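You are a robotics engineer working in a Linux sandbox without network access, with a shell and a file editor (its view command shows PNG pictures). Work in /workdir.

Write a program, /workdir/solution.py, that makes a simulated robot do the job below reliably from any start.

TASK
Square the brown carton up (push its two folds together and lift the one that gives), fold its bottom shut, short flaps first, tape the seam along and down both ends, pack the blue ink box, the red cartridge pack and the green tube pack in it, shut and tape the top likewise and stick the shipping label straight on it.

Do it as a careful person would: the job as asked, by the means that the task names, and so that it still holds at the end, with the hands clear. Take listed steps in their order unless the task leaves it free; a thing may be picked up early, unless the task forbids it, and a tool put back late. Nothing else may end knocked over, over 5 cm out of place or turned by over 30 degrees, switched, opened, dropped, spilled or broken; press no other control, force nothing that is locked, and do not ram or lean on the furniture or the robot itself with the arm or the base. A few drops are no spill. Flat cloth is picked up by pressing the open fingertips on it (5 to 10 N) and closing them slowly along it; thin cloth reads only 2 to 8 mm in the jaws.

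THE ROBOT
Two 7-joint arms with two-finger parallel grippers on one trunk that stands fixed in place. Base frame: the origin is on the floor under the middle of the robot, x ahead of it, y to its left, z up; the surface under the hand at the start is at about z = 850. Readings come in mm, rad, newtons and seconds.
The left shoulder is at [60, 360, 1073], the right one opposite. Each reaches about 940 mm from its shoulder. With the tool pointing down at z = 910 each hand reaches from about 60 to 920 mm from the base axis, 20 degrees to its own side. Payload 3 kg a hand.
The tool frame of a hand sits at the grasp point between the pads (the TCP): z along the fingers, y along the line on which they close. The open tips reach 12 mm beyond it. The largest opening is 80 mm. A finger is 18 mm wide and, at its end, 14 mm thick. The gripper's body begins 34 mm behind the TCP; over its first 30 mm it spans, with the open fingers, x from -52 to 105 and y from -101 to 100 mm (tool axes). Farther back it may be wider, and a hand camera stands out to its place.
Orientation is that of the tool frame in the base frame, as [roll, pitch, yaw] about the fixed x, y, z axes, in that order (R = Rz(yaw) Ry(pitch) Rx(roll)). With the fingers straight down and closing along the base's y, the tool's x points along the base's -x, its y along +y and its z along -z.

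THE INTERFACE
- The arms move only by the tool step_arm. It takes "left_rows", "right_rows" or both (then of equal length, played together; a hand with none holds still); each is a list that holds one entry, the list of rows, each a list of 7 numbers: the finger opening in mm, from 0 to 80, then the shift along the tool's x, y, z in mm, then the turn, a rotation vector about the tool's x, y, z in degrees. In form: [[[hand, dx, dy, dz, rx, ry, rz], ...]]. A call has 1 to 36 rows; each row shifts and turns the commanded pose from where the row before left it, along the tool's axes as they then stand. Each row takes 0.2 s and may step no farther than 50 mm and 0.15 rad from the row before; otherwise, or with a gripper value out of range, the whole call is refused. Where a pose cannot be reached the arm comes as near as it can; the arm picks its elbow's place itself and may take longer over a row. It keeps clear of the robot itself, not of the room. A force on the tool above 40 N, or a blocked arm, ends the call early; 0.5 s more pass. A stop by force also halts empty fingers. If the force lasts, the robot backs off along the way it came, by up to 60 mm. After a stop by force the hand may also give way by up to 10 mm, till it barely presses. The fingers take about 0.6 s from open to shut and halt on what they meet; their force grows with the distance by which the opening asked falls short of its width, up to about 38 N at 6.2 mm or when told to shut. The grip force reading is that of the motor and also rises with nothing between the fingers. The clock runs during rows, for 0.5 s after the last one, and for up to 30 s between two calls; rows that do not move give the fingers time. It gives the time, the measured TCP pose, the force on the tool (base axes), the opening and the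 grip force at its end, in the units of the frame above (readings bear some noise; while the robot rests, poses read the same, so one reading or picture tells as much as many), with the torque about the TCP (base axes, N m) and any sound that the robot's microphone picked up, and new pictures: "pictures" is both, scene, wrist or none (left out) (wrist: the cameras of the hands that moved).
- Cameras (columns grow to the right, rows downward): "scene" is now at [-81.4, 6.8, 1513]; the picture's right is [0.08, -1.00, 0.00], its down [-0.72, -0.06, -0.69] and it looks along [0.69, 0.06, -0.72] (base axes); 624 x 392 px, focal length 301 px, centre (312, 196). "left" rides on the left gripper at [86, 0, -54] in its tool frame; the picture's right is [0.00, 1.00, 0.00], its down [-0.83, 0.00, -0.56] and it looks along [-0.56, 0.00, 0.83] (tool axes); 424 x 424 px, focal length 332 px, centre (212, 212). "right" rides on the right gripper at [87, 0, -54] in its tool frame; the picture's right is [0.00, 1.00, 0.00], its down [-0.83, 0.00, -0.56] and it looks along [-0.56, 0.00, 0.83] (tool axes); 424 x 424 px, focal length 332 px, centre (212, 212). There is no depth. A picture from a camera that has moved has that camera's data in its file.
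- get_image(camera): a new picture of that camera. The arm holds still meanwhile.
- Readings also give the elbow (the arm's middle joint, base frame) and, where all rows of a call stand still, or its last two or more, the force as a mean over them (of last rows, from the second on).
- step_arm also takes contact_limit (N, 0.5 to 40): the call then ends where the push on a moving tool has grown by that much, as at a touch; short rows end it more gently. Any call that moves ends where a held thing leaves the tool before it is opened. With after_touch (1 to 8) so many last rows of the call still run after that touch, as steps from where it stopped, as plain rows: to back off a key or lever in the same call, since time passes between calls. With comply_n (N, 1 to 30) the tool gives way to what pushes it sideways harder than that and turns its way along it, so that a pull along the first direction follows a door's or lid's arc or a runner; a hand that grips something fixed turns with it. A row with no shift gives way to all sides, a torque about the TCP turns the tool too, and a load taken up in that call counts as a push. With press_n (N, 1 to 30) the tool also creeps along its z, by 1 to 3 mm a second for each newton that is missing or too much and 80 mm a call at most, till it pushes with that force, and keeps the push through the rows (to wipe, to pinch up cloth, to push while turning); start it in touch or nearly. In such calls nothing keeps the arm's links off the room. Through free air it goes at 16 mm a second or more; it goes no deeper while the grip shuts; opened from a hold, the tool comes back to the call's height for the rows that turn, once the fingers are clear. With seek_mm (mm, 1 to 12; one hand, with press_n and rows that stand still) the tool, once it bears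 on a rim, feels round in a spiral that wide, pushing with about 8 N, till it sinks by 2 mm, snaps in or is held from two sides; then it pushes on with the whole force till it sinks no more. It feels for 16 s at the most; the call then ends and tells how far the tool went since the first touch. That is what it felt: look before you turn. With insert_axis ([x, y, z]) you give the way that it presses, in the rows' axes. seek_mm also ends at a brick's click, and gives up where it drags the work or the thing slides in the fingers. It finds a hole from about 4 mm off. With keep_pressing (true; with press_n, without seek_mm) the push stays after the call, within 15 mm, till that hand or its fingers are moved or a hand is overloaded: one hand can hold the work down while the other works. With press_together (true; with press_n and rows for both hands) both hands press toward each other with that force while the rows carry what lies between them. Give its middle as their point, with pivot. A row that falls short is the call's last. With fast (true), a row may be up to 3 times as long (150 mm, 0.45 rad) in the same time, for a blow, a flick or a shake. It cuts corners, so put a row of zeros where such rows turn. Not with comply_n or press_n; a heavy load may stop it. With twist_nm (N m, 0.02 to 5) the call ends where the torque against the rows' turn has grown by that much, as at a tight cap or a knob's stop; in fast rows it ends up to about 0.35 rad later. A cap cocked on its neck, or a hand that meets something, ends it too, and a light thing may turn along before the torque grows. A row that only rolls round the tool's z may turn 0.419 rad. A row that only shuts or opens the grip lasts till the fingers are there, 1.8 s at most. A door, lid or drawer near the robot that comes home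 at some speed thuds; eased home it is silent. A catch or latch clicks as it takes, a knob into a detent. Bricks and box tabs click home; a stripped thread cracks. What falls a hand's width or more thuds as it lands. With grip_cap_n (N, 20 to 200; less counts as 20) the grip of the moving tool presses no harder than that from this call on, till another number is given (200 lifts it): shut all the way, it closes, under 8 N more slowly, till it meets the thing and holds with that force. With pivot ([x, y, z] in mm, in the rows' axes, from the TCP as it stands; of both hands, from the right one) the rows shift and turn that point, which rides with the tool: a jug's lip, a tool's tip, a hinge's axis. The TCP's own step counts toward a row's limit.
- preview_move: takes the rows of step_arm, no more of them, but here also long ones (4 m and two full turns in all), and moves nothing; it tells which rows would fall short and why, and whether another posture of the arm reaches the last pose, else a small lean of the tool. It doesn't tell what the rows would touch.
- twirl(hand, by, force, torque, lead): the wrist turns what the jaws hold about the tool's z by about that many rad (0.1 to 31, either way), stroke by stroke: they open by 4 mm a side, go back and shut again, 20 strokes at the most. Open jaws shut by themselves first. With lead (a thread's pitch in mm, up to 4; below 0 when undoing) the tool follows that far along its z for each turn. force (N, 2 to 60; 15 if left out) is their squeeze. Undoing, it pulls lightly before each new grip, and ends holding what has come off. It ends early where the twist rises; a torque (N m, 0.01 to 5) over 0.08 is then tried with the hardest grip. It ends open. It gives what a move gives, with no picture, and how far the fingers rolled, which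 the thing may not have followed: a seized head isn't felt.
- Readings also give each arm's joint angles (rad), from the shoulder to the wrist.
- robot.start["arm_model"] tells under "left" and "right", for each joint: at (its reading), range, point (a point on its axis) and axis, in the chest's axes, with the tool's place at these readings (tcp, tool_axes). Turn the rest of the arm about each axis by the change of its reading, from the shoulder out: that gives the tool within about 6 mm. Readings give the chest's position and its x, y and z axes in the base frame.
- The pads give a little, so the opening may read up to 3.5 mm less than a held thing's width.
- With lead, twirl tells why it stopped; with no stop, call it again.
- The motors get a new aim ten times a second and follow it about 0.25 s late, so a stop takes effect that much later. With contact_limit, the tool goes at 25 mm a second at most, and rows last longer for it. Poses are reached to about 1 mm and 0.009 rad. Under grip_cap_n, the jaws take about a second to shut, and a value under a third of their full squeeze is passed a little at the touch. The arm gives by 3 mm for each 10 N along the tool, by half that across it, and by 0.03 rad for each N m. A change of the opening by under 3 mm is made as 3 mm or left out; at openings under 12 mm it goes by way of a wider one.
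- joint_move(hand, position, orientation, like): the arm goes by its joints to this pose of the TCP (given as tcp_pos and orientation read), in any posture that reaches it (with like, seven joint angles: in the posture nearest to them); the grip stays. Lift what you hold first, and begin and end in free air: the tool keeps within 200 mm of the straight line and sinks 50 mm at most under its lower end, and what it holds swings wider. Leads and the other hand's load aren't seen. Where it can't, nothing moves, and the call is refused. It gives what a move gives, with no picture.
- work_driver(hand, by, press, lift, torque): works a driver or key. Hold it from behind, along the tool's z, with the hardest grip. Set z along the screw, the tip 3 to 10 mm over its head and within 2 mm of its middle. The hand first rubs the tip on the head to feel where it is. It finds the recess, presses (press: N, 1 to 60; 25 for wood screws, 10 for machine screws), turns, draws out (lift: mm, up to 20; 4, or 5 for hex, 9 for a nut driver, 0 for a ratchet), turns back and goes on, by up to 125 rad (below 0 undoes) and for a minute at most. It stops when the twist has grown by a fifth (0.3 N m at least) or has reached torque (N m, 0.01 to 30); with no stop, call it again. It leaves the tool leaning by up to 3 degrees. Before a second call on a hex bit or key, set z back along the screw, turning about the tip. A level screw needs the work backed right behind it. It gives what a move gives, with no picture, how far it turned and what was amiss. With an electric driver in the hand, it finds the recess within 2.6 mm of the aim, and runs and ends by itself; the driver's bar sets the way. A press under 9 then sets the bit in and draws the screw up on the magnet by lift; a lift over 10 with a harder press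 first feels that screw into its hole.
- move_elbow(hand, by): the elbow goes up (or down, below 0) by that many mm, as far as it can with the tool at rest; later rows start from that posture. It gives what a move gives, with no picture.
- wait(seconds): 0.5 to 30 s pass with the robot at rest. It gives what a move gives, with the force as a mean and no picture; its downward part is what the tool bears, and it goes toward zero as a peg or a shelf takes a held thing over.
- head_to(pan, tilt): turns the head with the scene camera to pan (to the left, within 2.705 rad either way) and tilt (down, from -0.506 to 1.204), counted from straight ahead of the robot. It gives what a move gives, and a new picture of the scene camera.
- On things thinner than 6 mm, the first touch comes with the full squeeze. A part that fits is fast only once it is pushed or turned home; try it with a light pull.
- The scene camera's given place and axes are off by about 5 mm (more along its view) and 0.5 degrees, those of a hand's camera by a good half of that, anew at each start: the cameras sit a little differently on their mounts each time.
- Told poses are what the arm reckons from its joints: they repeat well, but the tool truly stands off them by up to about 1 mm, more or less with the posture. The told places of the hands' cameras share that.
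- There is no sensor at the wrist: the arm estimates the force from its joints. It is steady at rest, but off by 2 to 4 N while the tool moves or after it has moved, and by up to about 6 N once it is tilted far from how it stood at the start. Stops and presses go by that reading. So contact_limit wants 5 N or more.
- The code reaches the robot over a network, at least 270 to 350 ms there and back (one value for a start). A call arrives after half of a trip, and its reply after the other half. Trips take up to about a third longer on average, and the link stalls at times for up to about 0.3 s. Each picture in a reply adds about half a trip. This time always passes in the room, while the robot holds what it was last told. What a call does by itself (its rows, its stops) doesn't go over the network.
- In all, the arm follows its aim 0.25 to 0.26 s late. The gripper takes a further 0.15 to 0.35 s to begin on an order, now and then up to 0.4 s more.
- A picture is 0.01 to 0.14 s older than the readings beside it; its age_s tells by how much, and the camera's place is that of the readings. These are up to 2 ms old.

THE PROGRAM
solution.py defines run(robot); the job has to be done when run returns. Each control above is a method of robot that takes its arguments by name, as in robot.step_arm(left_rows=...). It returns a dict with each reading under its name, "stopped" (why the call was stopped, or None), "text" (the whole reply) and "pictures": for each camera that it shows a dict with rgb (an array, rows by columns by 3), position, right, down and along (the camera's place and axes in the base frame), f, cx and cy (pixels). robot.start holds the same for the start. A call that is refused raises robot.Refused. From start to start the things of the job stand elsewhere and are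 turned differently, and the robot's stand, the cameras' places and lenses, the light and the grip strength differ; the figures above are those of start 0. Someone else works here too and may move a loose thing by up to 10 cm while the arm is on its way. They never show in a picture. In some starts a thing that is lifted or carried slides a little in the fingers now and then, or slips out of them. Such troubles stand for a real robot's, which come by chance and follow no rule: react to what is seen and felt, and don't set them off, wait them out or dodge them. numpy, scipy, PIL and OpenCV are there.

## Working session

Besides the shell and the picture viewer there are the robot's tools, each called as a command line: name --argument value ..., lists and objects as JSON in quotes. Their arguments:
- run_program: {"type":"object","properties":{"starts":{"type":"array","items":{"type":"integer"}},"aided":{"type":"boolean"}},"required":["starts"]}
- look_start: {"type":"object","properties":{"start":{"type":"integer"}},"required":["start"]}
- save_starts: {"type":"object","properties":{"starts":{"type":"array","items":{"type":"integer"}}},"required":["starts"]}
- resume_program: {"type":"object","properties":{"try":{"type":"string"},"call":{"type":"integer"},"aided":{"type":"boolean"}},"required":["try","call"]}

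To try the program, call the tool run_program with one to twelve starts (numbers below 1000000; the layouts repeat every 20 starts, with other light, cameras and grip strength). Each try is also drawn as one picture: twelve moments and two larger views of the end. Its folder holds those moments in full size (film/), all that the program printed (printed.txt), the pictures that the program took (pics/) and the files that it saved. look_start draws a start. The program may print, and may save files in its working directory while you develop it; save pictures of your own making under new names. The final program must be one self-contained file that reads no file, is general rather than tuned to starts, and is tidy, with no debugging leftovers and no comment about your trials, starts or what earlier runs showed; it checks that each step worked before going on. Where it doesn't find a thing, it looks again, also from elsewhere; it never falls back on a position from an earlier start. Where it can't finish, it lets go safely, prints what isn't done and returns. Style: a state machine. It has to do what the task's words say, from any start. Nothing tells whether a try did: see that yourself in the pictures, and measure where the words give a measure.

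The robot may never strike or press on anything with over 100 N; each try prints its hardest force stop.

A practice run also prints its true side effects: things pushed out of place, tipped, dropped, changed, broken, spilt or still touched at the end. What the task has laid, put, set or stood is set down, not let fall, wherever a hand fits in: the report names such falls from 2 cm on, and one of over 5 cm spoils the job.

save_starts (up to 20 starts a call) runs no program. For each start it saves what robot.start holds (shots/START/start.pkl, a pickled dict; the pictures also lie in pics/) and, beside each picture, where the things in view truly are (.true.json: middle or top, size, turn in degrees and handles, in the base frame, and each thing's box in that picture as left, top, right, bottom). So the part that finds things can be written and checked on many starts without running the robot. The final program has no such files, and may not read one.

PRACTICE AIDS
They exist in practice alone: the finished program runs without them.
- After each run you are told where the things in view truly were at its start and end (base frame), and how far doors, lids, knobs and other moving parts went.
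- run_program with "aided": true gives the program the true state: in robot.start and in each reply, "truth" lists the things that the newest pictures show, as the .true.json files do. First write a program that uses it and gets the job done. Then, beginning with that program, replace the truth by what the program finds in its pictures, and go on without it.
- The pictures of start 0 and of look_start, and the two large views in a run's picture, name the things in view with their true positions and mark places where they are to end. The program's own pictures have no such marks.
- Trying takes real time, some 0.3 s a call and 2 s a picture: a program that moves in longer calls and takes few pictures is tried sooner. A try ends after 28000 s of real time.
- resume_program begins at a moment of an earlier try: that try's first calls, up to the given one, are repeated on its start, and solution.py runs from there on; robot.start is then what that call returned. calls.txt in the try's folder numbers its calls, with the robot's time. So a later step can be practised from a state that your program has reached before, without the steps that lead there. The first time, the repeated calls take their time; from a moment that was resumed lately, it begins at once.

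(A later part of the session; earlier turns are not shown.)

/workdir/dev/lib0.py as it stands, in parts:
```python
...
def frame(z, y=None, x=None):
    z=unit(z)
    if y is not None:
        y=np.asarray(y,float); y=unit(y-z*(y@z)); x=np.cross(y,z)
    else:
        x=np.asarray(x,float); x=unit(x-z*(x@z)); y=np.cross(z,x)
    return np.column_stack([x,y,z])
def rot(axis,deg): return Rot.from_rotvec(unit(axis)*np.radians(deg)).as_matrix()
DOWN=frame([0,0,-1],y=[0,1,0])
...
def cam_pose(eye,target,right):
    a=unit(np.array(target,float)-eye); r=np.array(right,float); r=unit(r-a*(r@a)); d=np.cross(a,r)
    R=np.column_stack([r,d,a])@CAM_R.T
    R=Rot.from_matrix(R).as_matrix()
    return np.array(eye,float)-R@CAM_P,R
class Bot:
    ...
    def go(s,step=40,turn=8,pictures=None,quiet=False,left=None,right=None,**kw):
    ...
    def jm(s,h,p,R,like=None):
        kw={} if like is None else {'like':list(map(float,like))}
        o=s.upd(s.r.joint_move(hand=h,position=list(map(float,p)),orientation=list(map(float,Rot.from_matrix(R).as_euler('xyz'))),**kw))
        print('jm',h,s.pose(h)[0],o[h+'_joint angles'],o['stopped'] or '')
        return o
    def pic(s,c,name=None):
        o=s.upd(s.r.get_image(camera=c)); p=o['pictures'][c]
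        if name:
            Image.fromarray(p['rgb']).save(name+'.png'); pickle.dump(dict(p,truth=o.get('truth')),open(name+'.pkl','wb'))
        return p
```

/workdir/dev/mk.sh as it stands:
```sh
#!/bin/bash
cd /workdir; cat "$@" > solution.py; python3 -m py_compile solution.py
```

```bash
cd /workdir && cat > dev/mont.py <<'EOF'
#!/usr/bin/env python3
import sys
from PIL import Image, ImageDraw
a=sys.argv[1:]; cols=int(a[0]); sc=float(a[1]); fs=a[2:]
ims=[]
for f in fs:
    crop=None
    if ':' in f: f,c=f.split(':'); crop=tuple(map(int,c.split(',')))
    i=Image.open(f).convert('RGB')
    if crop: i=i.crop(crop)
    i=i.resize((int(i.width*sc),int(i.height*sc)),Image.LANCZOS); ImageDraw.Draw(i).text((3,3),f.split('/')[-1],fill=(255,255,0)); ims.append(i)
w=max(i.width for i in ims); h=max(i.height for i in ims)
o=Image.new('RGB',(w*cols,h*((len(ims)+cols-1)//cols)))
for k,i in enumerate(ims): o.paste(i,(w*(k%cols),h*(k//cols)))
o.save('/tmp/m.png'); print(o.size)
EOF
chmod +x dev/mont.py; ls runs runs/002_start3; cd runs/002_start3; ../../dev/mont.py 3 1.5 leaf0.png leaf1.png leaf2.png leaf3.png leaf4.png; python3 -c "
from PIL import Image
Image.open('/tmp/m.png').rotate(180).save('/tmp/m.png')"
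```

```text
runs:
002_start3

runs/002_start3:
calls.txt
film
film.png
gun0.pkl
gun0.png
gun1.pkl
gun1.png
lab0.pkl
lab0.png
lab1.pkl
lab1.png
leaf0.pkl
leaf0.png
leaf1.pkl
leaf1.png
leaf2.pkl
leaf2.png
leaf3.pkl
leaf3.png
leaf4.pkl
leaf4.png
pics
printed.txt
solution.py
(1908, 1272)
```

View /tmp/m.png

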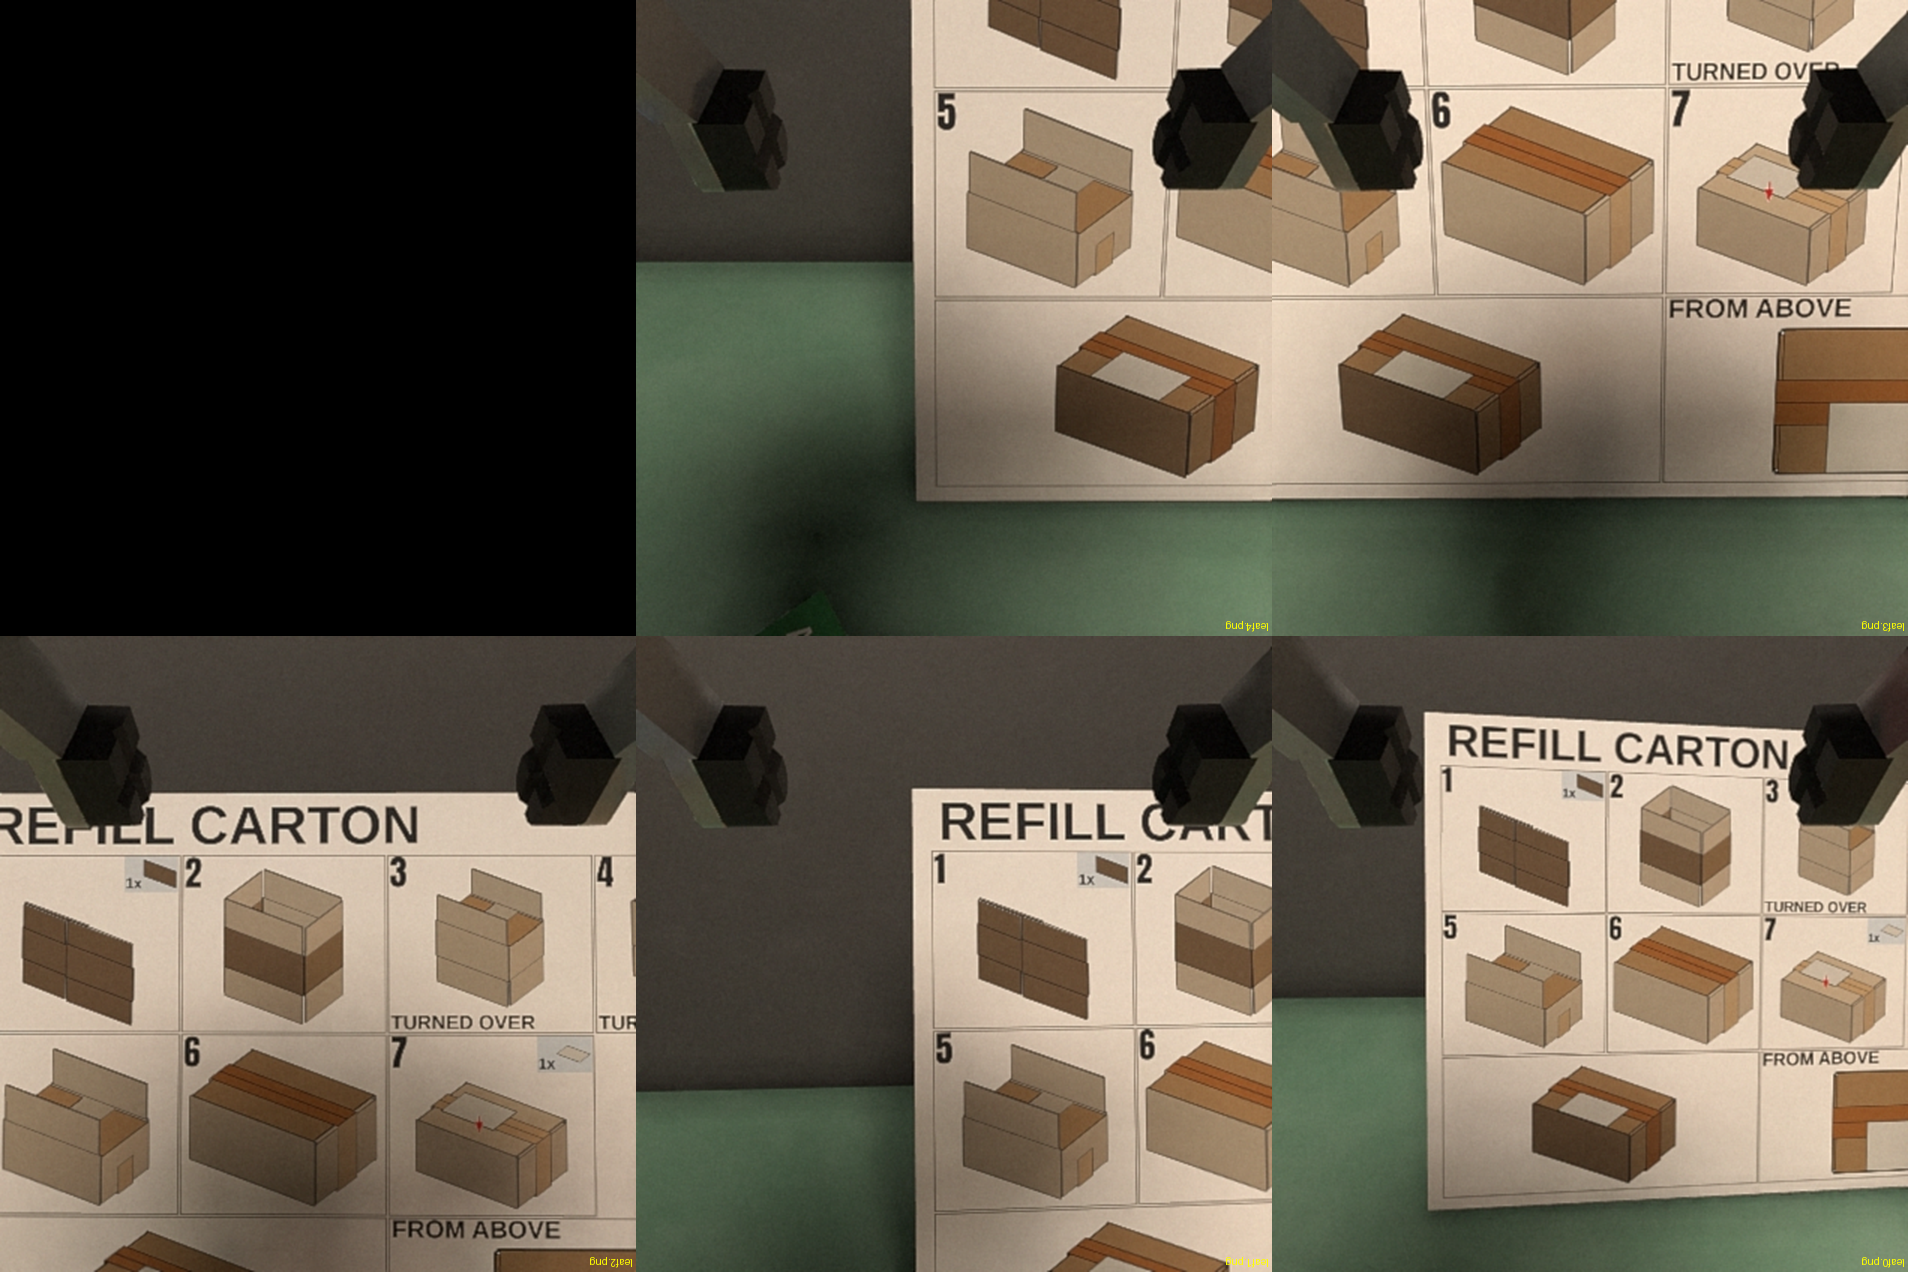

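```bash
cd /workdir/runs/002_start3; ../../dev/mont.py 2 1.7 gun0.png gun1.png lab0.png lab1.png; ls film; python3 -c "
from PIL import Image
import glob
print(Image.open('film.png').size,[Image.open(f).size for f in glob.glob('film/*.png')][:20])"; head -5 calls.txt | cut -c1-300
```

```text
(1440, 1440)
00_0s.png
01_0s.png
02_5s.png
03_5s.png
04_10s.png
05_10s.png
06_16s.png
07_16s.png
08_22s.png
09_22s.png
10_26s.png
11_26s.png
(1280, 1000) [(640, 400), (640, 400), (640, 400), (640, 400), (640, 400), (640, 400), (640, 400), (640, 400), (640, 400), (640, 400), (640, 400), (640, 400)]
1 2.5 s step_arm
2 2.9 s get_image
3 4.7 s step_arm
4 5.1 s get_image
5 7.2 s step_arm
```

View /tmp/m.png

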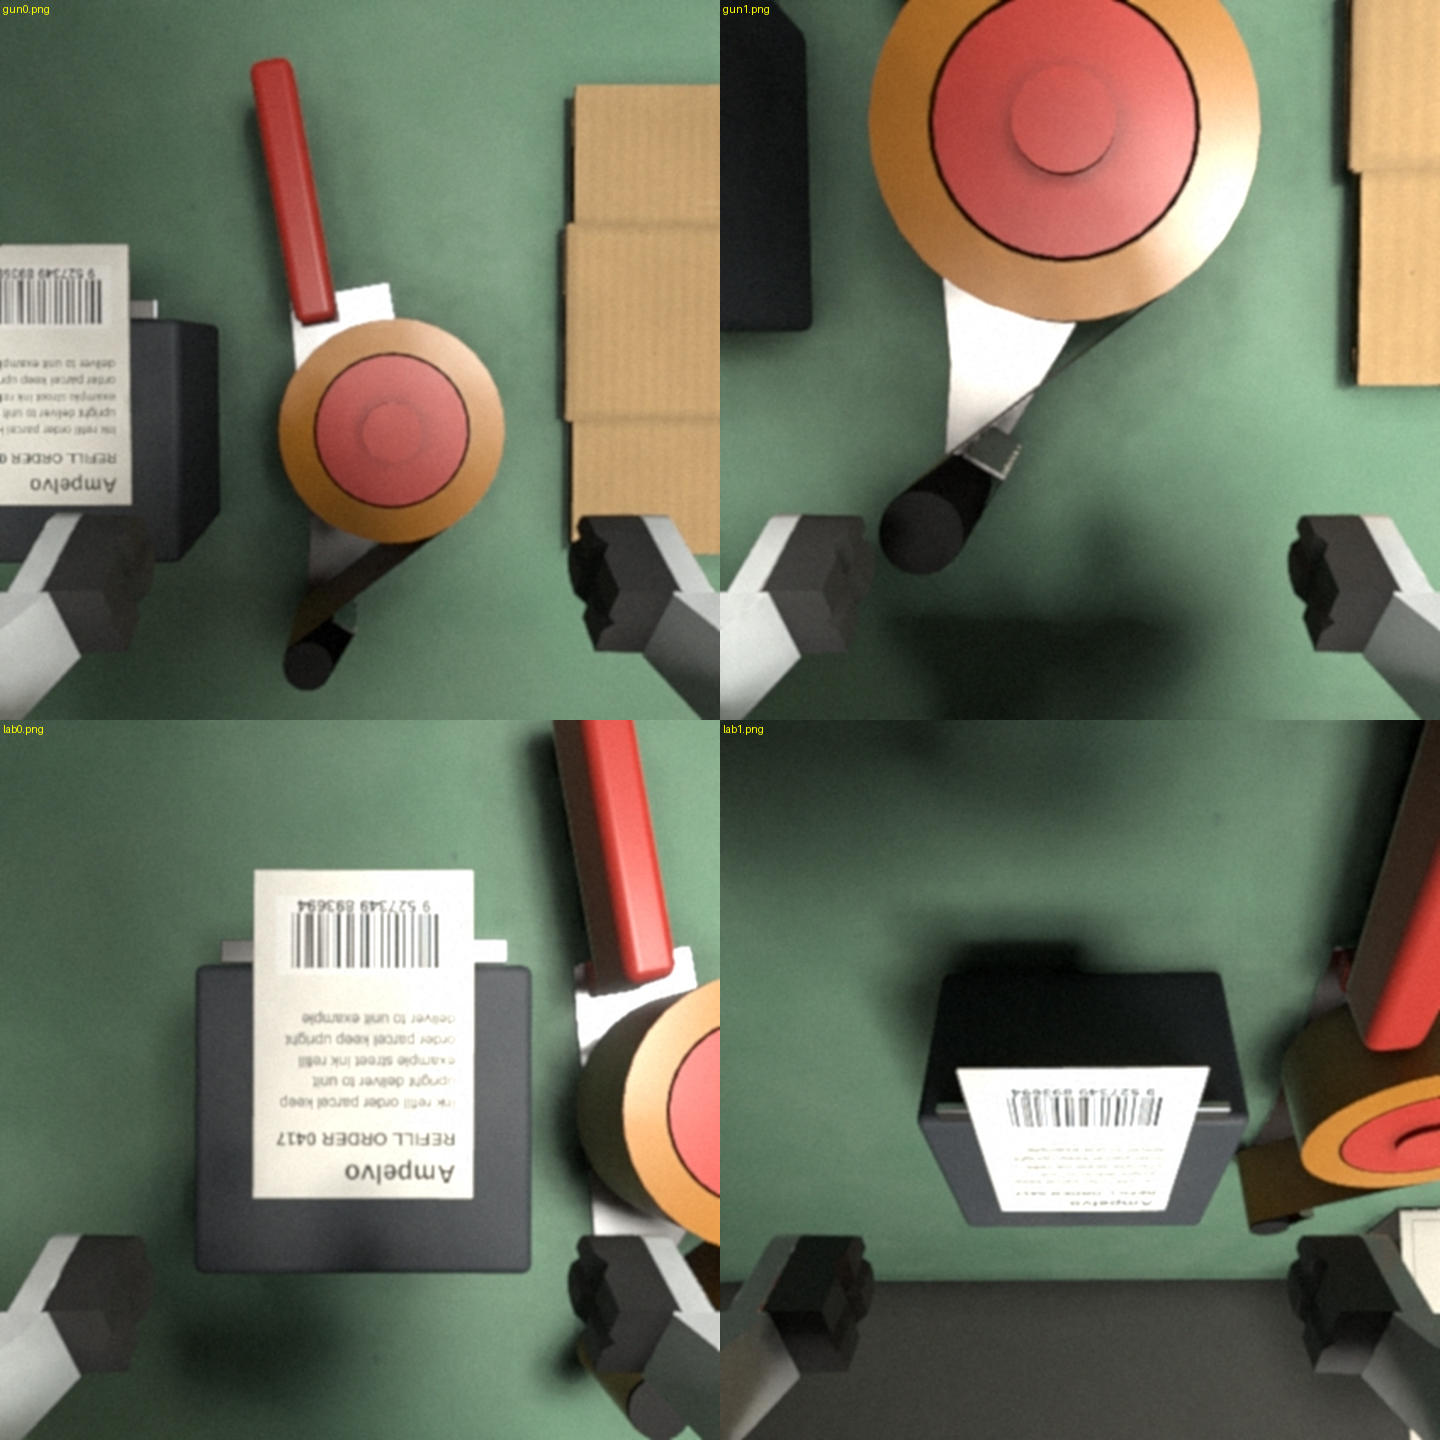

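View /workdir/runs/002_start3/film.png

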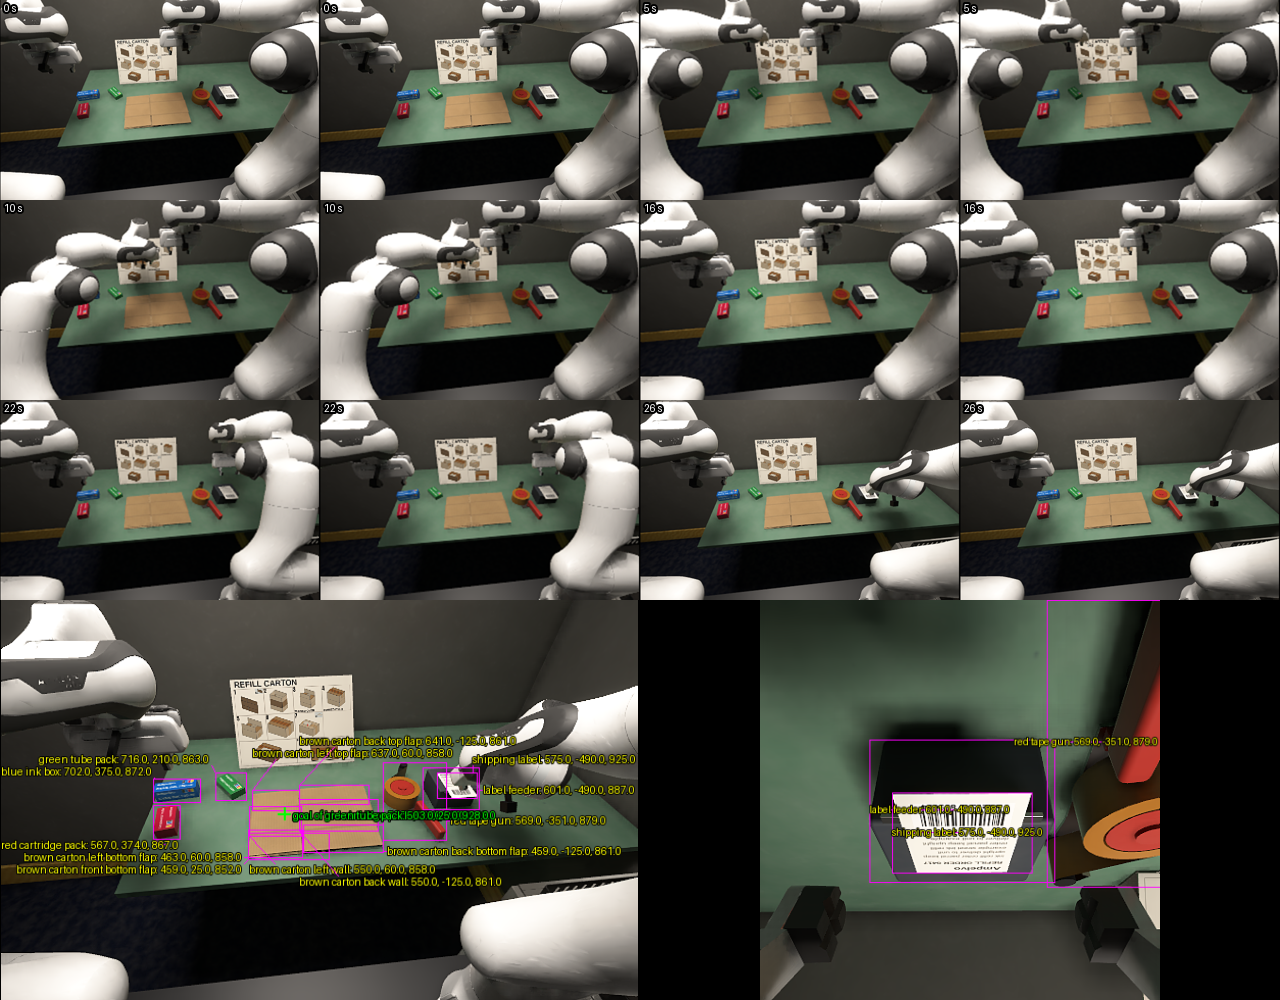

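```bash
cd /workdir && cat >> dev/lib0.py <<'EOF'
_log=open('log.txt','a',buffering=1); _print=print
def print(*a,**k): _print(*a,**k,file=_log)
def state(o):
    s=''
    for t in o.get('truth') or []:
        n=t['name']
        if n=='brown carton': s=f"C{[int(x) for x in t['centre']]} yaw{t.get('yaw')} tilt{t.get('tilt')} "+s
        elif 'now' in t: s+=''.join(w[0] for w in n.split()[2:])+f"={t['now']:.0f} "
    return s
def _st(s,name=None,cam='scene'):
    s.pic(cam,name); print('   ',name,state(s.lasto))
Bot.st=_st
_u=Bot.upd
def _upd(s,o):
    s.lasto=o
    for l in o['text'].split('\n'):
        if 'sound' in l.lower() or 'heard' in l.lower(): print('   SOUND',l)
    return _u(s,o)
Bot.upd=_upd
EOF
cat > dev/e2.py <<'EOF'
def run(robot):
    b=Bot(robot)
    p,R=cam_pose(np.array([520,130,1150.]),[520,-200,1150],[1,0,0])
    b.go(left=[(p,R)],right=[([520,-230,1080],DOWN)])
    b.pic('left','h0')
    b.go(right=[(None,rot([0,0,1],90)@DOWN)]); b.pic('left','h1')
    b.go(right=[(None,rot([0,0,1],90)@DOWN,0)]); b.go(right=[([520,-120,1130],)]); b.pic('left','h2')
    b.go(right=[([520,-230,1080],DOWN)]); b.go(right=[(None,rot([0,0,1],-90)@DOWN)]); b.pic('left','h3')
    b.go(left=[([450,300,1150],DOWN)],right=[([520,-230,1150],DOWN,80)])
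    def look(h,eye,tg,right,name):
        p,R=cam_pose(np.array(eye,float),tg,right)
        b.go(**{h:[([p[0],p[1],1080],R),(p,R)]}); b.pic(h,name); b.go(**{h:[([p[0],p[1],1080],R)]})
    look('right',[705,-360,1040],[705,-360,880],[0,1,0],'gun2')
    look('right',[705,-260,965],[705,-360,880],[1,0,0],'gun3')
    look('right',[500,-380,1060],[500,-380,880],[0,1,0],'gun4')
    look('right',[490,-230,980],[490,-380,880],[1,0,0],'gun5')
    look('right',[270,-200,960],[430,-200,860],[0,1,0],'car0')
EOF
dev/mk.sh dev/lib0.py dev/e2.py
```

```text
(no output)
```

run_program --starts '[3]' --aided true

```text
start 3: the program ran to its end; ended at 53 s after 26 calls; force stops 0; side effects: none; picture: runs/003_start3/film.png
truly, at the start (base frame, mm): brown carton middle [550.0, 25.0, 852.0], turned -90.0 degrees; blue ink box middle [702.0, 375.0, 872.0], turned -84.0 degrees; brown carton inside top [503.0, 25.0, 928.0], turned -90.0 degrees; red cartridge pack middle [567.0, 374.0, 867.0], turned -171.0 degrees; green tube pack middle [716.0, 210.0, 863.0], turned -143.0 degrees; shipping label middle [575.0, -490.0, 925.0], turned -90.0 degrees; brown carton back top flap middle [641.0, -125.0, 861.0], turned to 0.0 degrees (shut 90.0, open 0.0); brown carton back wall middle [550.0, -125.0, 861.0], turned to 178.0 degrees (shut 90.0, open 0.0); red tape gun middle [569.0, -351.0, 879.0], turned 10.0 degrees; brown carton back bottom flap middle [459.0, -125.0, 861.0], turned to 0.0 degrees (shut 90.0, open 0.0); brown carton front top flap middle [641.0, 25.0, 852.0], turned to 0.0 degrees (shut 90.0, open 0.0); brown carton left top flap middle [637.0, 60.0, 858.0], turned to 0.0 degrees (shut 90.0, open 0.0); carton leaflet middle [919.0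, -20.0, 983.0], turned -90.0 degrees; brown carton left wall middle [550.0, 60.0, 858.0], turned to 2.0 degrees (shut 90.0, open 0.0); brown carton front bottom flap middle [459.0, 25.0, 852.0], turned to 0.0 degrees (shut 90.0, open 0.0); label feeder middle [601.0, -490.0, 887.0], turned -90.0 degrees
truly, at the end (base frame, mm): blue ink box middle [702.0, 375.0, 872.0], turned -84.0 degrees; brown carton inside top [503.0, 25.0, 928.0], turned -90.0 degrees; red cartridge pack middle [567.0, 374.0, 867.0], turned -171.0 degrees; green tube pack middle [716.0, 210.0, 863.0], turned -143.0 degrees; shipping label middle [575.0, -490.0, 925.0], turned -90.0 degrees; brown carton right bottom flap middle [463.0, -160.0, 854.0], turned to -0.0 degrees (shut 90.0, open 0.0); brown carton back bottom flap middle [459.0, -125.0, 861.0], turned to 0.0 degrees (shut 90.0, open 0.0); brown carton back wall middle [550.0, -125.0, 861.0], turned to 178.0 degrees (shut 90.0, open 0.0); brown carton front bottom flap middle [459.0, 25.0, 852.0], turned to 0.0 degrees (shut 90.0, open 0.0); red tape gun middle [569.0, -351.0, 879.0], turned 10.0 degrees; brown carton left bottom flap middle [463.0, 60.0, 858.0], turned to 0.0 degrees (shut 90.0, open 0.0); brown carton back top flap middle [641.0, -125.0, 861.0], turned to 0.0 degrees (shut 90.0, open 0.0); brown carton left wall middle [550.0, 60.0, 858.0], turned to 2.0 degrees (shut 90.0, open 0.0); label feeder middle [601.0, -490.0, 887.0], turned -90.0 degrees; brown carton front top flap middle [641.0, 25.0, 852.0], turned to 0.0 degrees (shut 90.0, open 0.0); brown carton left top flap middle [637.0, 60.0, 858.0], turned to 0.0 degrees (shut 90.0, open 0.0)
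truly, parts that move: brown carton back top flap turns from 90 (shut) to 0 (open) degrees: 0 at the start, 0 to 0 on the way, 0 at the end; brown carton back wall turns from 90 (shut) to 0 (open) degrees: 178 at the start, 178 to 178 on the way, 178 at the end; brown carton back bottom flap turns from 90 (shut) to 0 (open) degrees: 0 at the start, 0 to 0 on the way, 0 at the end; brown carton front top flap turns from 90 (shut) to 0 (open) degrees: 0 at the start, 0 to 0 on the way, 0 at the end; brown carton left top flap turns from 90 (shut) to 0 (open) degrees: 0 at the start, 0 to 0 on the way, 0 at the end; brown carton left wall turns from 90 (shut) to 0 (open) degrees: 2 at the start, 2 to 2 on the way, 2 at the end; brown carton front bottom flap turns from 90 (shut) to 0 (open) degrees: 0 at the start, 0 to 0 on the way, 0 at the end; brown carton left bottom flap turns from 90 (shut) to 0 (open) degrees: 0 at the start, 0 to 0 on the way, 0 at the end
```

```bash
cd /workdir/runs/003_start3; ../../dev/mont.py 3 1.3 h0.png h1.png h2.png h3.png gun2.png gun3.png gun4.png gun5.png car0.png; grep -v "g80.. $" log.txt | tail -8
```

```text
(1653, 1653)
t10 r [ 520.  -229.9 1079.2] F[ 1.2 -1.5 -1.5] g0.0 
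t12 r [ 519.4 -119.  1129.5] F[ 1.  -1.8 -1. ] g0.0 
t16 r [ 520.6 -230.5 1080.5] F[ 1.1 -0.6 -1.8] g0.0 
t19 r [ 520.7 -230.9 1080. ] F[ 2.1  1.  -1. ] g0.0 
```

View /tmp/m.png

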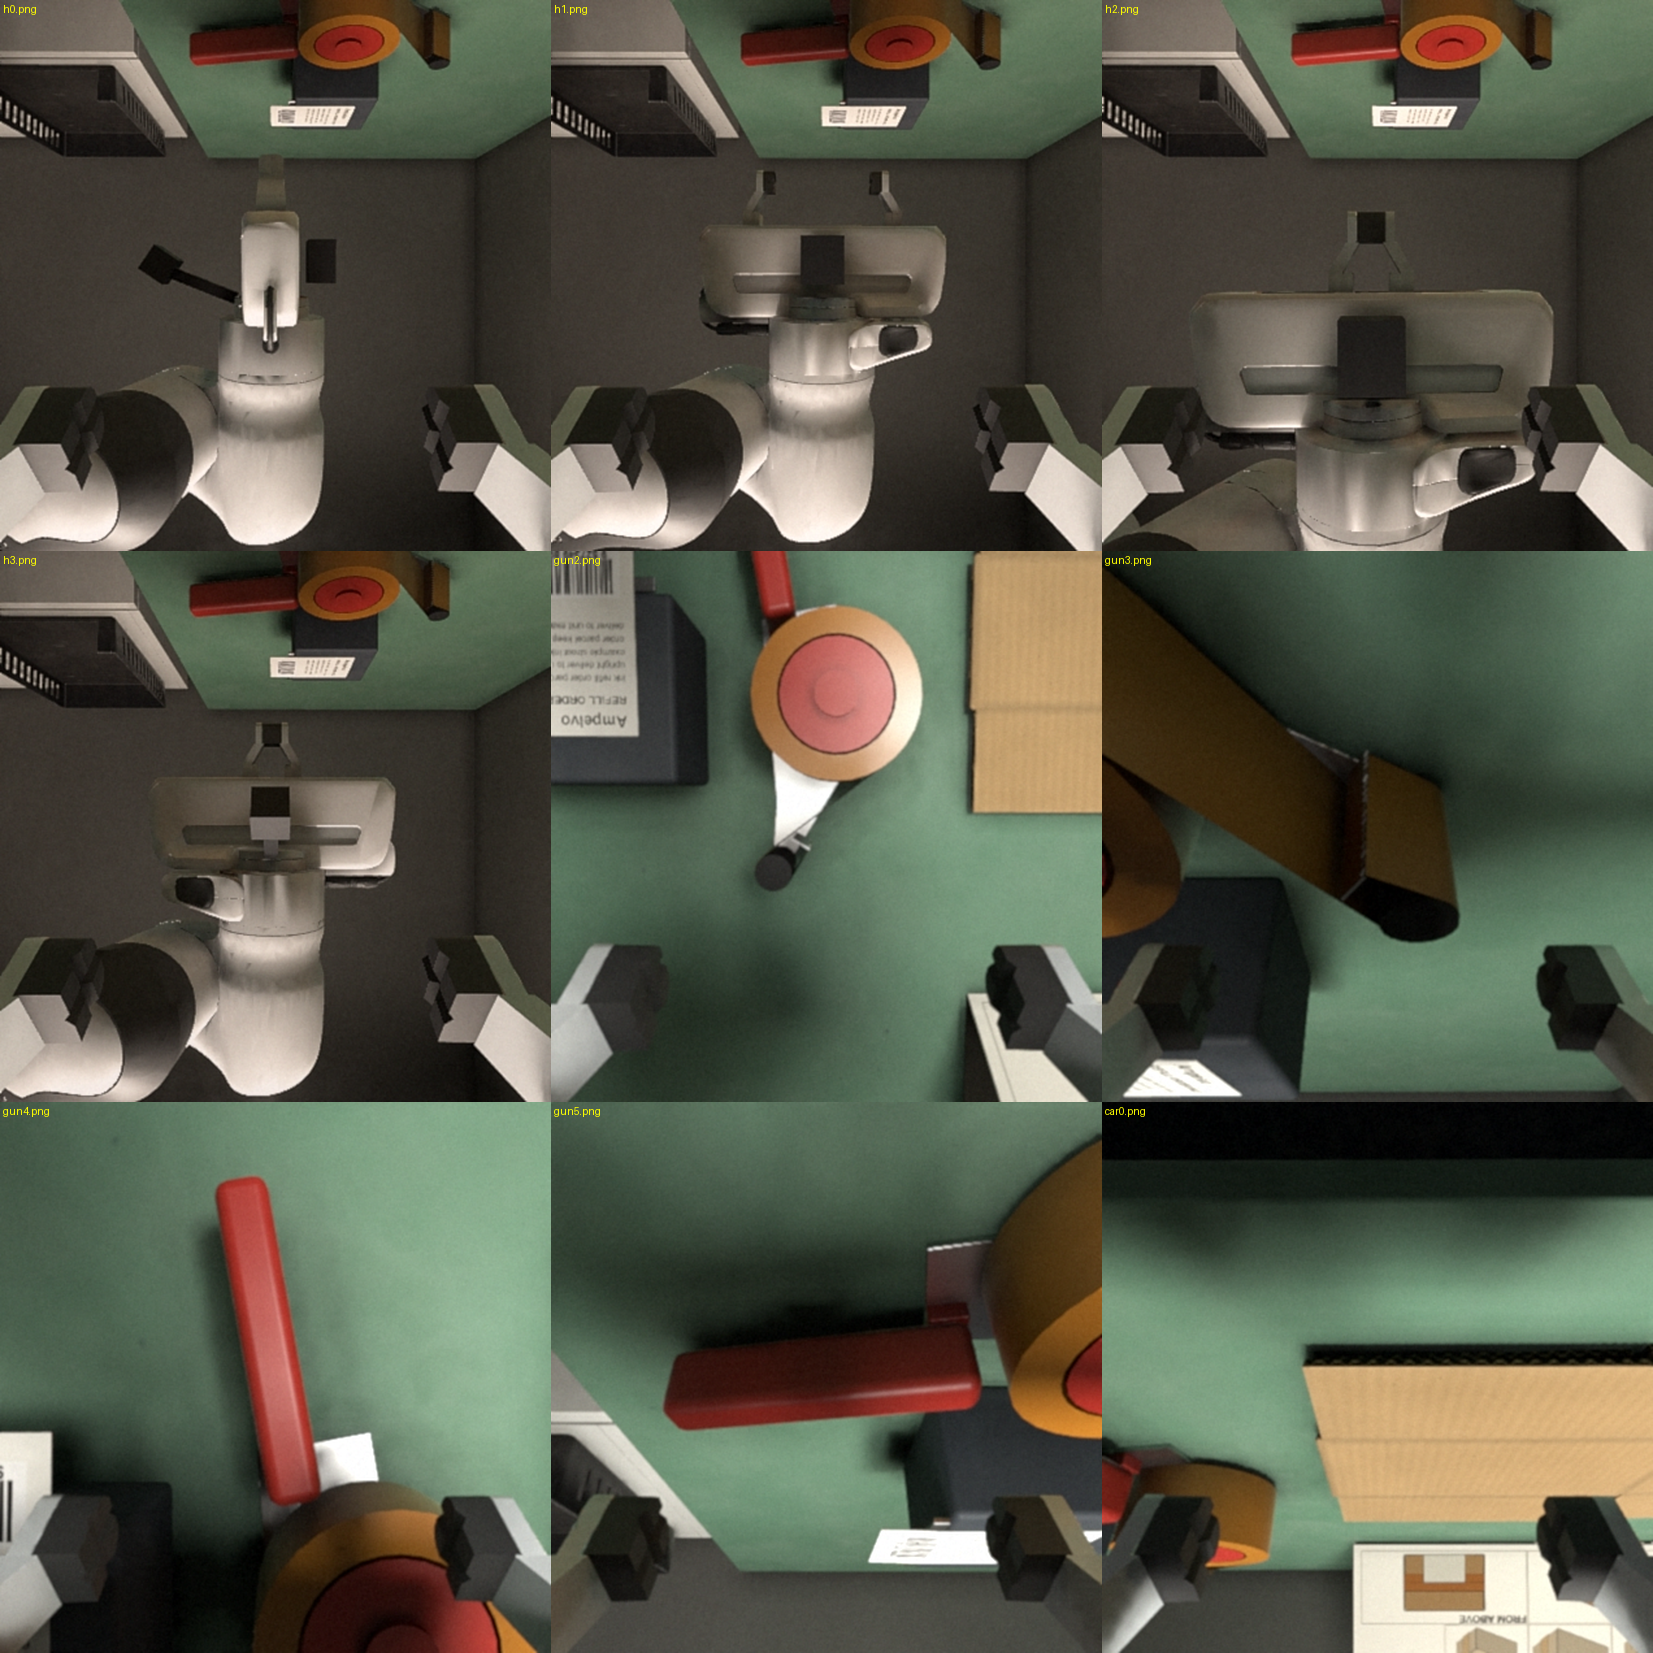

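```bash
cd /workdir; cat > dev/vt.py <<'EOF'
import numpy as np, cv2, pickle, json
from PIL import Image
def load(f):
    if f.endswith('.pkl'): return pickle.load(open(f,'rb'))
    d=json.load(open(f[:-4]+'.json')); d={k:np.array(v) if isinstance(v,list) else v for k,v in d.items()}; d['rgb']=np.array(Image.open(f).convert('RGB')); return d
def proj(p,P):
    d=np.asarray(P,float)-p['position']; z=d@p['along']
    return np.stack([p['cx']+p['f']*(d@p['right'])/z,p['cy']+p['f']*(d@p['down'])/z],-1)
def ray(p,u,v): return p['along']+p['right']*(u-p['cx'])/p['f']+p['down']*(v-p['cy'])/p['f']
def rect(p,o,ex,ey,xr,yr,s=4,grid=10):
    xs=np.arange(xr[0],xr[1],1/s); ys=np.arange(yr[1],yr[0],-1/s)
    P=np.array(o,float)+xs[None,:,None]*np.array(ex)+ys[:,None,None]*np.array(ey)
    uv=(proj(p,P)-0.5).astype(np.float32)
    im=cv2.remap(p['rgb'],uv[...,0],uv[...,1],cv2.INTER_CUBIC)
    im=(255*(im/255.)**0.7).astype(np.uint8)
    ov=im.copy()
    for x in range(int(np.ceil(xr[0]/grid))*grid,xr[1],grid):
        cv2.line(ov,(int((x-xr[0])*s),0),(int((x-xr[0])*s),9999),(0,255,255) if x%(5*grid)==0 else (255,255,255),1)
    for y in range(int(np.ceil(yr[0]/grid))*grid,yr[1],grid):
        cv2.line(ov,(0,int((yr[1]-y)*s)),(9999,int((yr[1]-y)*s)),(0,255,255) if y%(5*grid)==0 else (255,255,255),1)
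    im=cv2.addWeighted(im,.75,ov,.25,0)
    for x in range(int(np.ceil(xr[0]/grid/2))*grid*2,xr[1],grid*2): cv2.putText(im,str(x),(int((x-xr[0])*s)+1,10),0,.33,(255,255,0))
    for y in range(int(np.ceil(yr[0]/grid/2))*grid*2,yr[1],grid*2): cv2.putText(im,str(y),(0,int((yr[1]-y)*s)-1),0,.33,(255,255,0))
    return im
def show(ims,cols=None):
    cols=cols or len(ims); h=max(i.shape[0] for i in ims); w=max(i.shape[1] for i in ims)
    o=np.zeros((h*((len(ims)+cols-1)//cols),w*cols,3),np.uint8)
    for k,i in enumerate(ims):
        if i.ndim==2: i=np.dstack([i]*3)
        o[h*(k//cols):h*(k//cols)+i.shape[0],w*(k%cols):w*(k%cols)+i.shape[1]]=i
    Image.fromarray(o).save('/tmp/m.png'); print(o.shape)
EOF
cd runs/003_start3; python3 -c "
import sys; sys.path.insert(0,'/workdir/dev')
from vt import *
a=np.radians(10); ex=[np.cos(a),np.sin(a),0]; ey=[-np.sin(a),np.cos(a),0]
A=rect(load('gun2.pkl'),[480,-384,904],ex,ey,(60,270),(-60,100),3)
B=rect(load('gun4.pkl'),[480,-384,895],ex,ey,(-80,130),(-60,100),3)
C=rect(load('h0.pkl'),[520,-230,1080],[-1,0,0],[0,0,1],(-85,125),(-20,140),3)
D=rect(load('h2.pkl'),[519.4,-119,1129.5],[-1,0,0],[0,0,1],(-105,105),(-20,140),3)
show([A,B,C,D],2)"
```

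```text
(960, 1260, 3)
```

View /tmp/m.png

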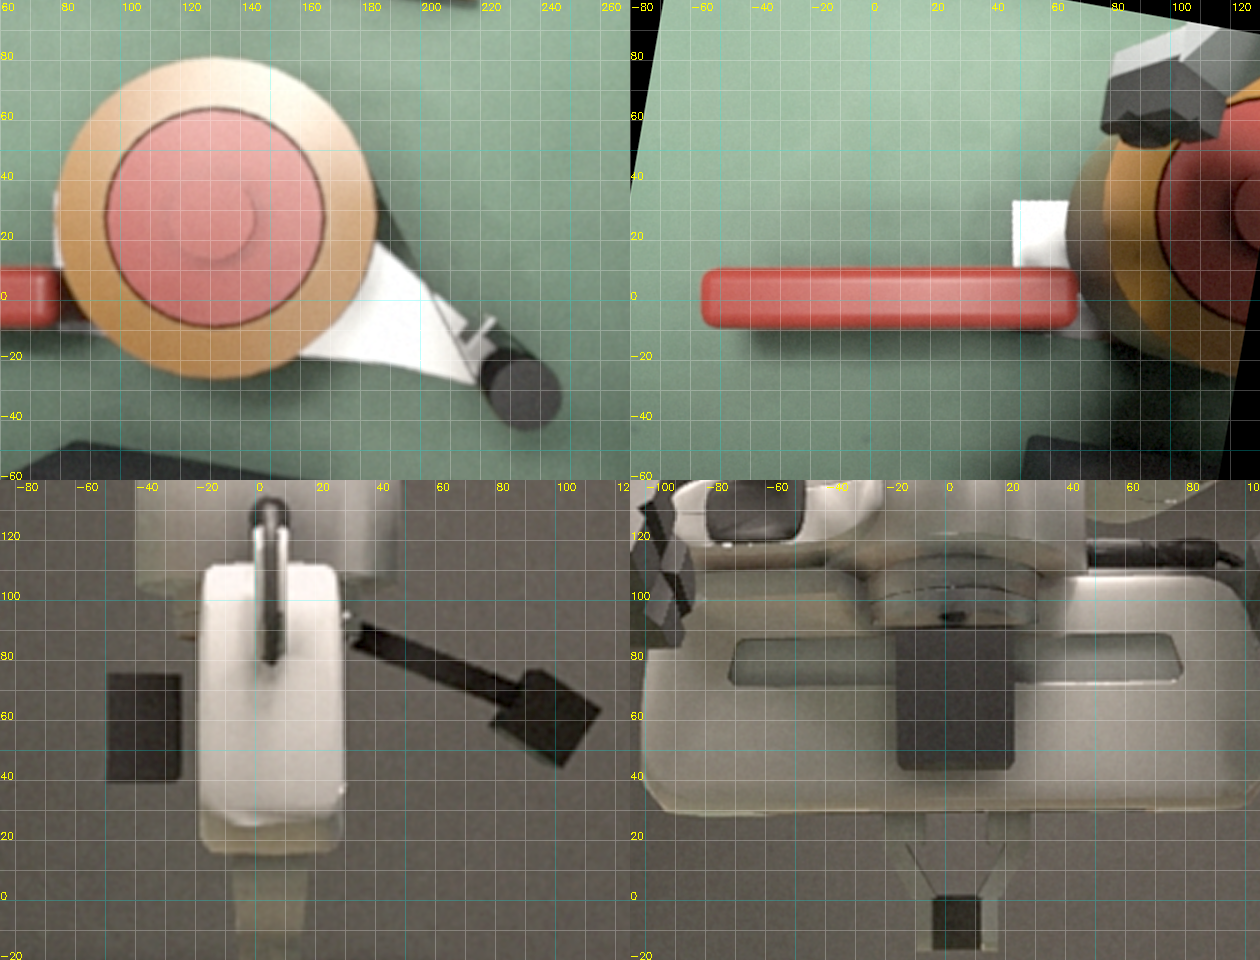

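```bash
cd /workdir && cat > dev/e3.py <<'EOF'
def tipped(side,tilt):
    # side=+1 left (outside +y)
    t=np.radians(tilt)
    return frame([0,-side*np.sin(t),-np.cos(t)],x=[0,side,0])
def at(pt,R,loc): return np.array(pt,float)-R@np.array(loc,float)
def run(robot):
    b=Bot(robot)
    RL=tipped(1,0); RR=tipped(-1,0); loc=[-9,0,12]
    b.go(left=[([550,160,1000],RL,60),(at([550,145,852],RL,loc),)],right=[([550,-255,1000],RR,60),(at([550,-245,852],RR,loc),)])
    b.go(left=[(at([550,136,852],RL,loc),)],right=[(at([550,-236,852],RR,loc),)],step=3); b.st()
    for a in [3,6,10,15,20,30,40,50,60,70]:
        t=np.radians(a); sq=2 if a<30 else 0
        RL=tipped(1,min(25,a)); RR=tipped(-1,np.clip((a-15)*1.5,0,50))
        b.go(left=[(at([550,135,852+18*np.sin(np.radians(min(25,a)))],RL,loc),RL)],right=[(at([550,-85-150*np.cos(t)+sq,848+150*np.sin(t)],RR,loc),RR)],step=5,turn=3); b.st('a%d'%a)
    b.pic('right','r70')
    for a in [60,50,40,30]:
        t=np.radians(a)
        RR=tipped(-1,np.clip((a-15)*1.5,0,50))
        b.go(right=[(at([550,-85-150*np.cos(t)-3,848+150*np.sin(t)],RR,loc),RR)],step=5,turn=3); b.st('b%d'%a)
EOF
dev/mk.sh dev/lib0.py dev/e3.py
```

```text
(no output)
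```

run_program --starts '[3]' --aided true

```text
start 3: the program ran to its end; ended at 39 s after 32 calls; force stops 1, the hardest at 43 N; side effects: ord carton is still touched; ord carton right is still touched; ord carton back is still touched; picture: runs/004_start3/film.png
truly, at the start (base frame, mm): brown carton middle [550.0, 25.0, 852.0], turned -90.0 degrees; blue ink box middle [702.0, 375.0, 872.0], turned -84.0 degrees; brown carton inside top [503.0, 25.0, 928.0], turned -90.0 degrees; red cartridge pack middle [567.0, 374.0, 867.0], turned -171.0 degrees; green tube pack middle [716.0, 210.0, 863.0], turned -143.0 degrees; shipping label middle [575.0, -490.0, 925.0], turned -90.0 degrees; brown carton back top flap middle [641.0, -125.0, 861.0], turned to 0.0 degrees (shut 90.0, open 0.0); brown carton back wall middle [550.0, -125.0, 861.0], turned to 178.0 degrees (shut 90.0, open 0.0); red tape gun middle [569.0, -351.0, 879.0], turned 10.0 degrees; brown carton back bottom flap middle [459.0, -125.0, 861.0], turned to 0.0 degrees (shut 90.0, open 0.0); brown carton front top flap middle [641.0, 25.0, 852.0], turned to 0.0 degrees (shut 90.0, open 0.0); brown carton left top flap middle [637.0, 60.0, 858.0], turned to 0.0 degrees (shut 90.0, open 0.0); carton leaflet middle [919.0, -20.0, 983.0], turned -90.0 degrees; brown carton left wall middle [550.0, 60.0, 858.0], turned to 2.0 degrees (shut 90.0, open 0.0); brown carton front bottom flap middle [459.0, 25.0, 852.0], turned to 0.0 degrees (shut 90.0, open 0.0); label feeder middle [601.0, -490.0, 887.0], turned -90.0 degrees
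truly, at the end (base frame, mm): brown carton middle [551.0, 27.0, 855.0], turned -90.0 degrees; blue ink box middle [702.0, 375.0, 872.0], turned -84.0 degrees; brown carton inside top [503.0, 25.0, 932.0], turned -90.0 degrees; red cartridge pack middle [567.0, 374.0, 867.0], turned -171.0 degrees; green tube pack middle [716.0, 210.0, 863.0], turned -143.0 degrees; shipping label middle [575.0, -490.0, 925.0], turned -90.0 degrees; brown carton left wall middle [551.0, 71.0, 896.0], turned to 28.7 degrees (shut 90.0, open 0.0); brown carton right wall middle [550.0, -151.0, 886.0], turned to 28.7 degrees (shut 90.0, open 0.0); brown carton left top flap middle [638.0, 70.0, 896.0], turned to 0.0 degrees (shut 90.0, open 0.0); brown carton left bottom flap middle [463.0, 71.0, 896.0], turned to 0.0 degrees (shut 90.0, open 0.0); brown carton back wall middle [550.0, -107.0, 927.0], turned to 151.3 degrees (shut 90.0, open 0.0); brown carton right top flap middle [637.0, -151.0, 886.0], turned to -0.0 degrees (shut 90.0, open 0.0); brown carton right bottom flap middle [462.0, -150.0, 886.0], turned to -0.0 degrees (shut 90.0, open 0.0); red tape gun middle [569.0, -351.0, 879.0], turned 10.0 degrees; brown carton back top flap middle [641.0, -107.0, 927.0], turned to 0.0 degrees (shut 90.0, open 0.0); brown carton back bottom flap middle [459.0, -106.0, 927.0], turned to 0.0 degrees (shut 90.0, open 0.0)
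truly, parts that move: brown carton back top flap turns from 90 (shut) to 0 (open) degrees: 0 at the start, 0 to 0 on the way, 0 at the end; brown carton back wall turns from 90 (shut) to 0 (open) degrees: 178 at the start, 115.5 to 178 on the way, 151.3 at the end; brown carton back bottom flap turns from 90 (shut) to 0 (open) degrees: 0 at the start, 0 to 0 on the way, 0 at the end; brown carton front top flap turns from 90 (shut) to 0 (open) degrees: 0 at the start, 0 to 0.1 on the way, 0.1 at the end; brown carton left top flap turns from 90 (shut) to 0 (open) degrees: 0 at the start, 0 to 0 on the way, 0 at the end; brown carton left wall turns from 90 (shut) to 0 (open) degrees: 2 at the start, 2 to 64.5 on the way, 28.7 at the end; brown carton front bottom flap turns from 90 (shut) to 0 (open) degrees: 0 at the start, 0 to 0.4 on the way, 0.4 at the end; brown carton left bottom flap turns from 90 (shut) to 0 (open) degrees: 0 at the start, 0 to 0 on the way, 0 at the end
```

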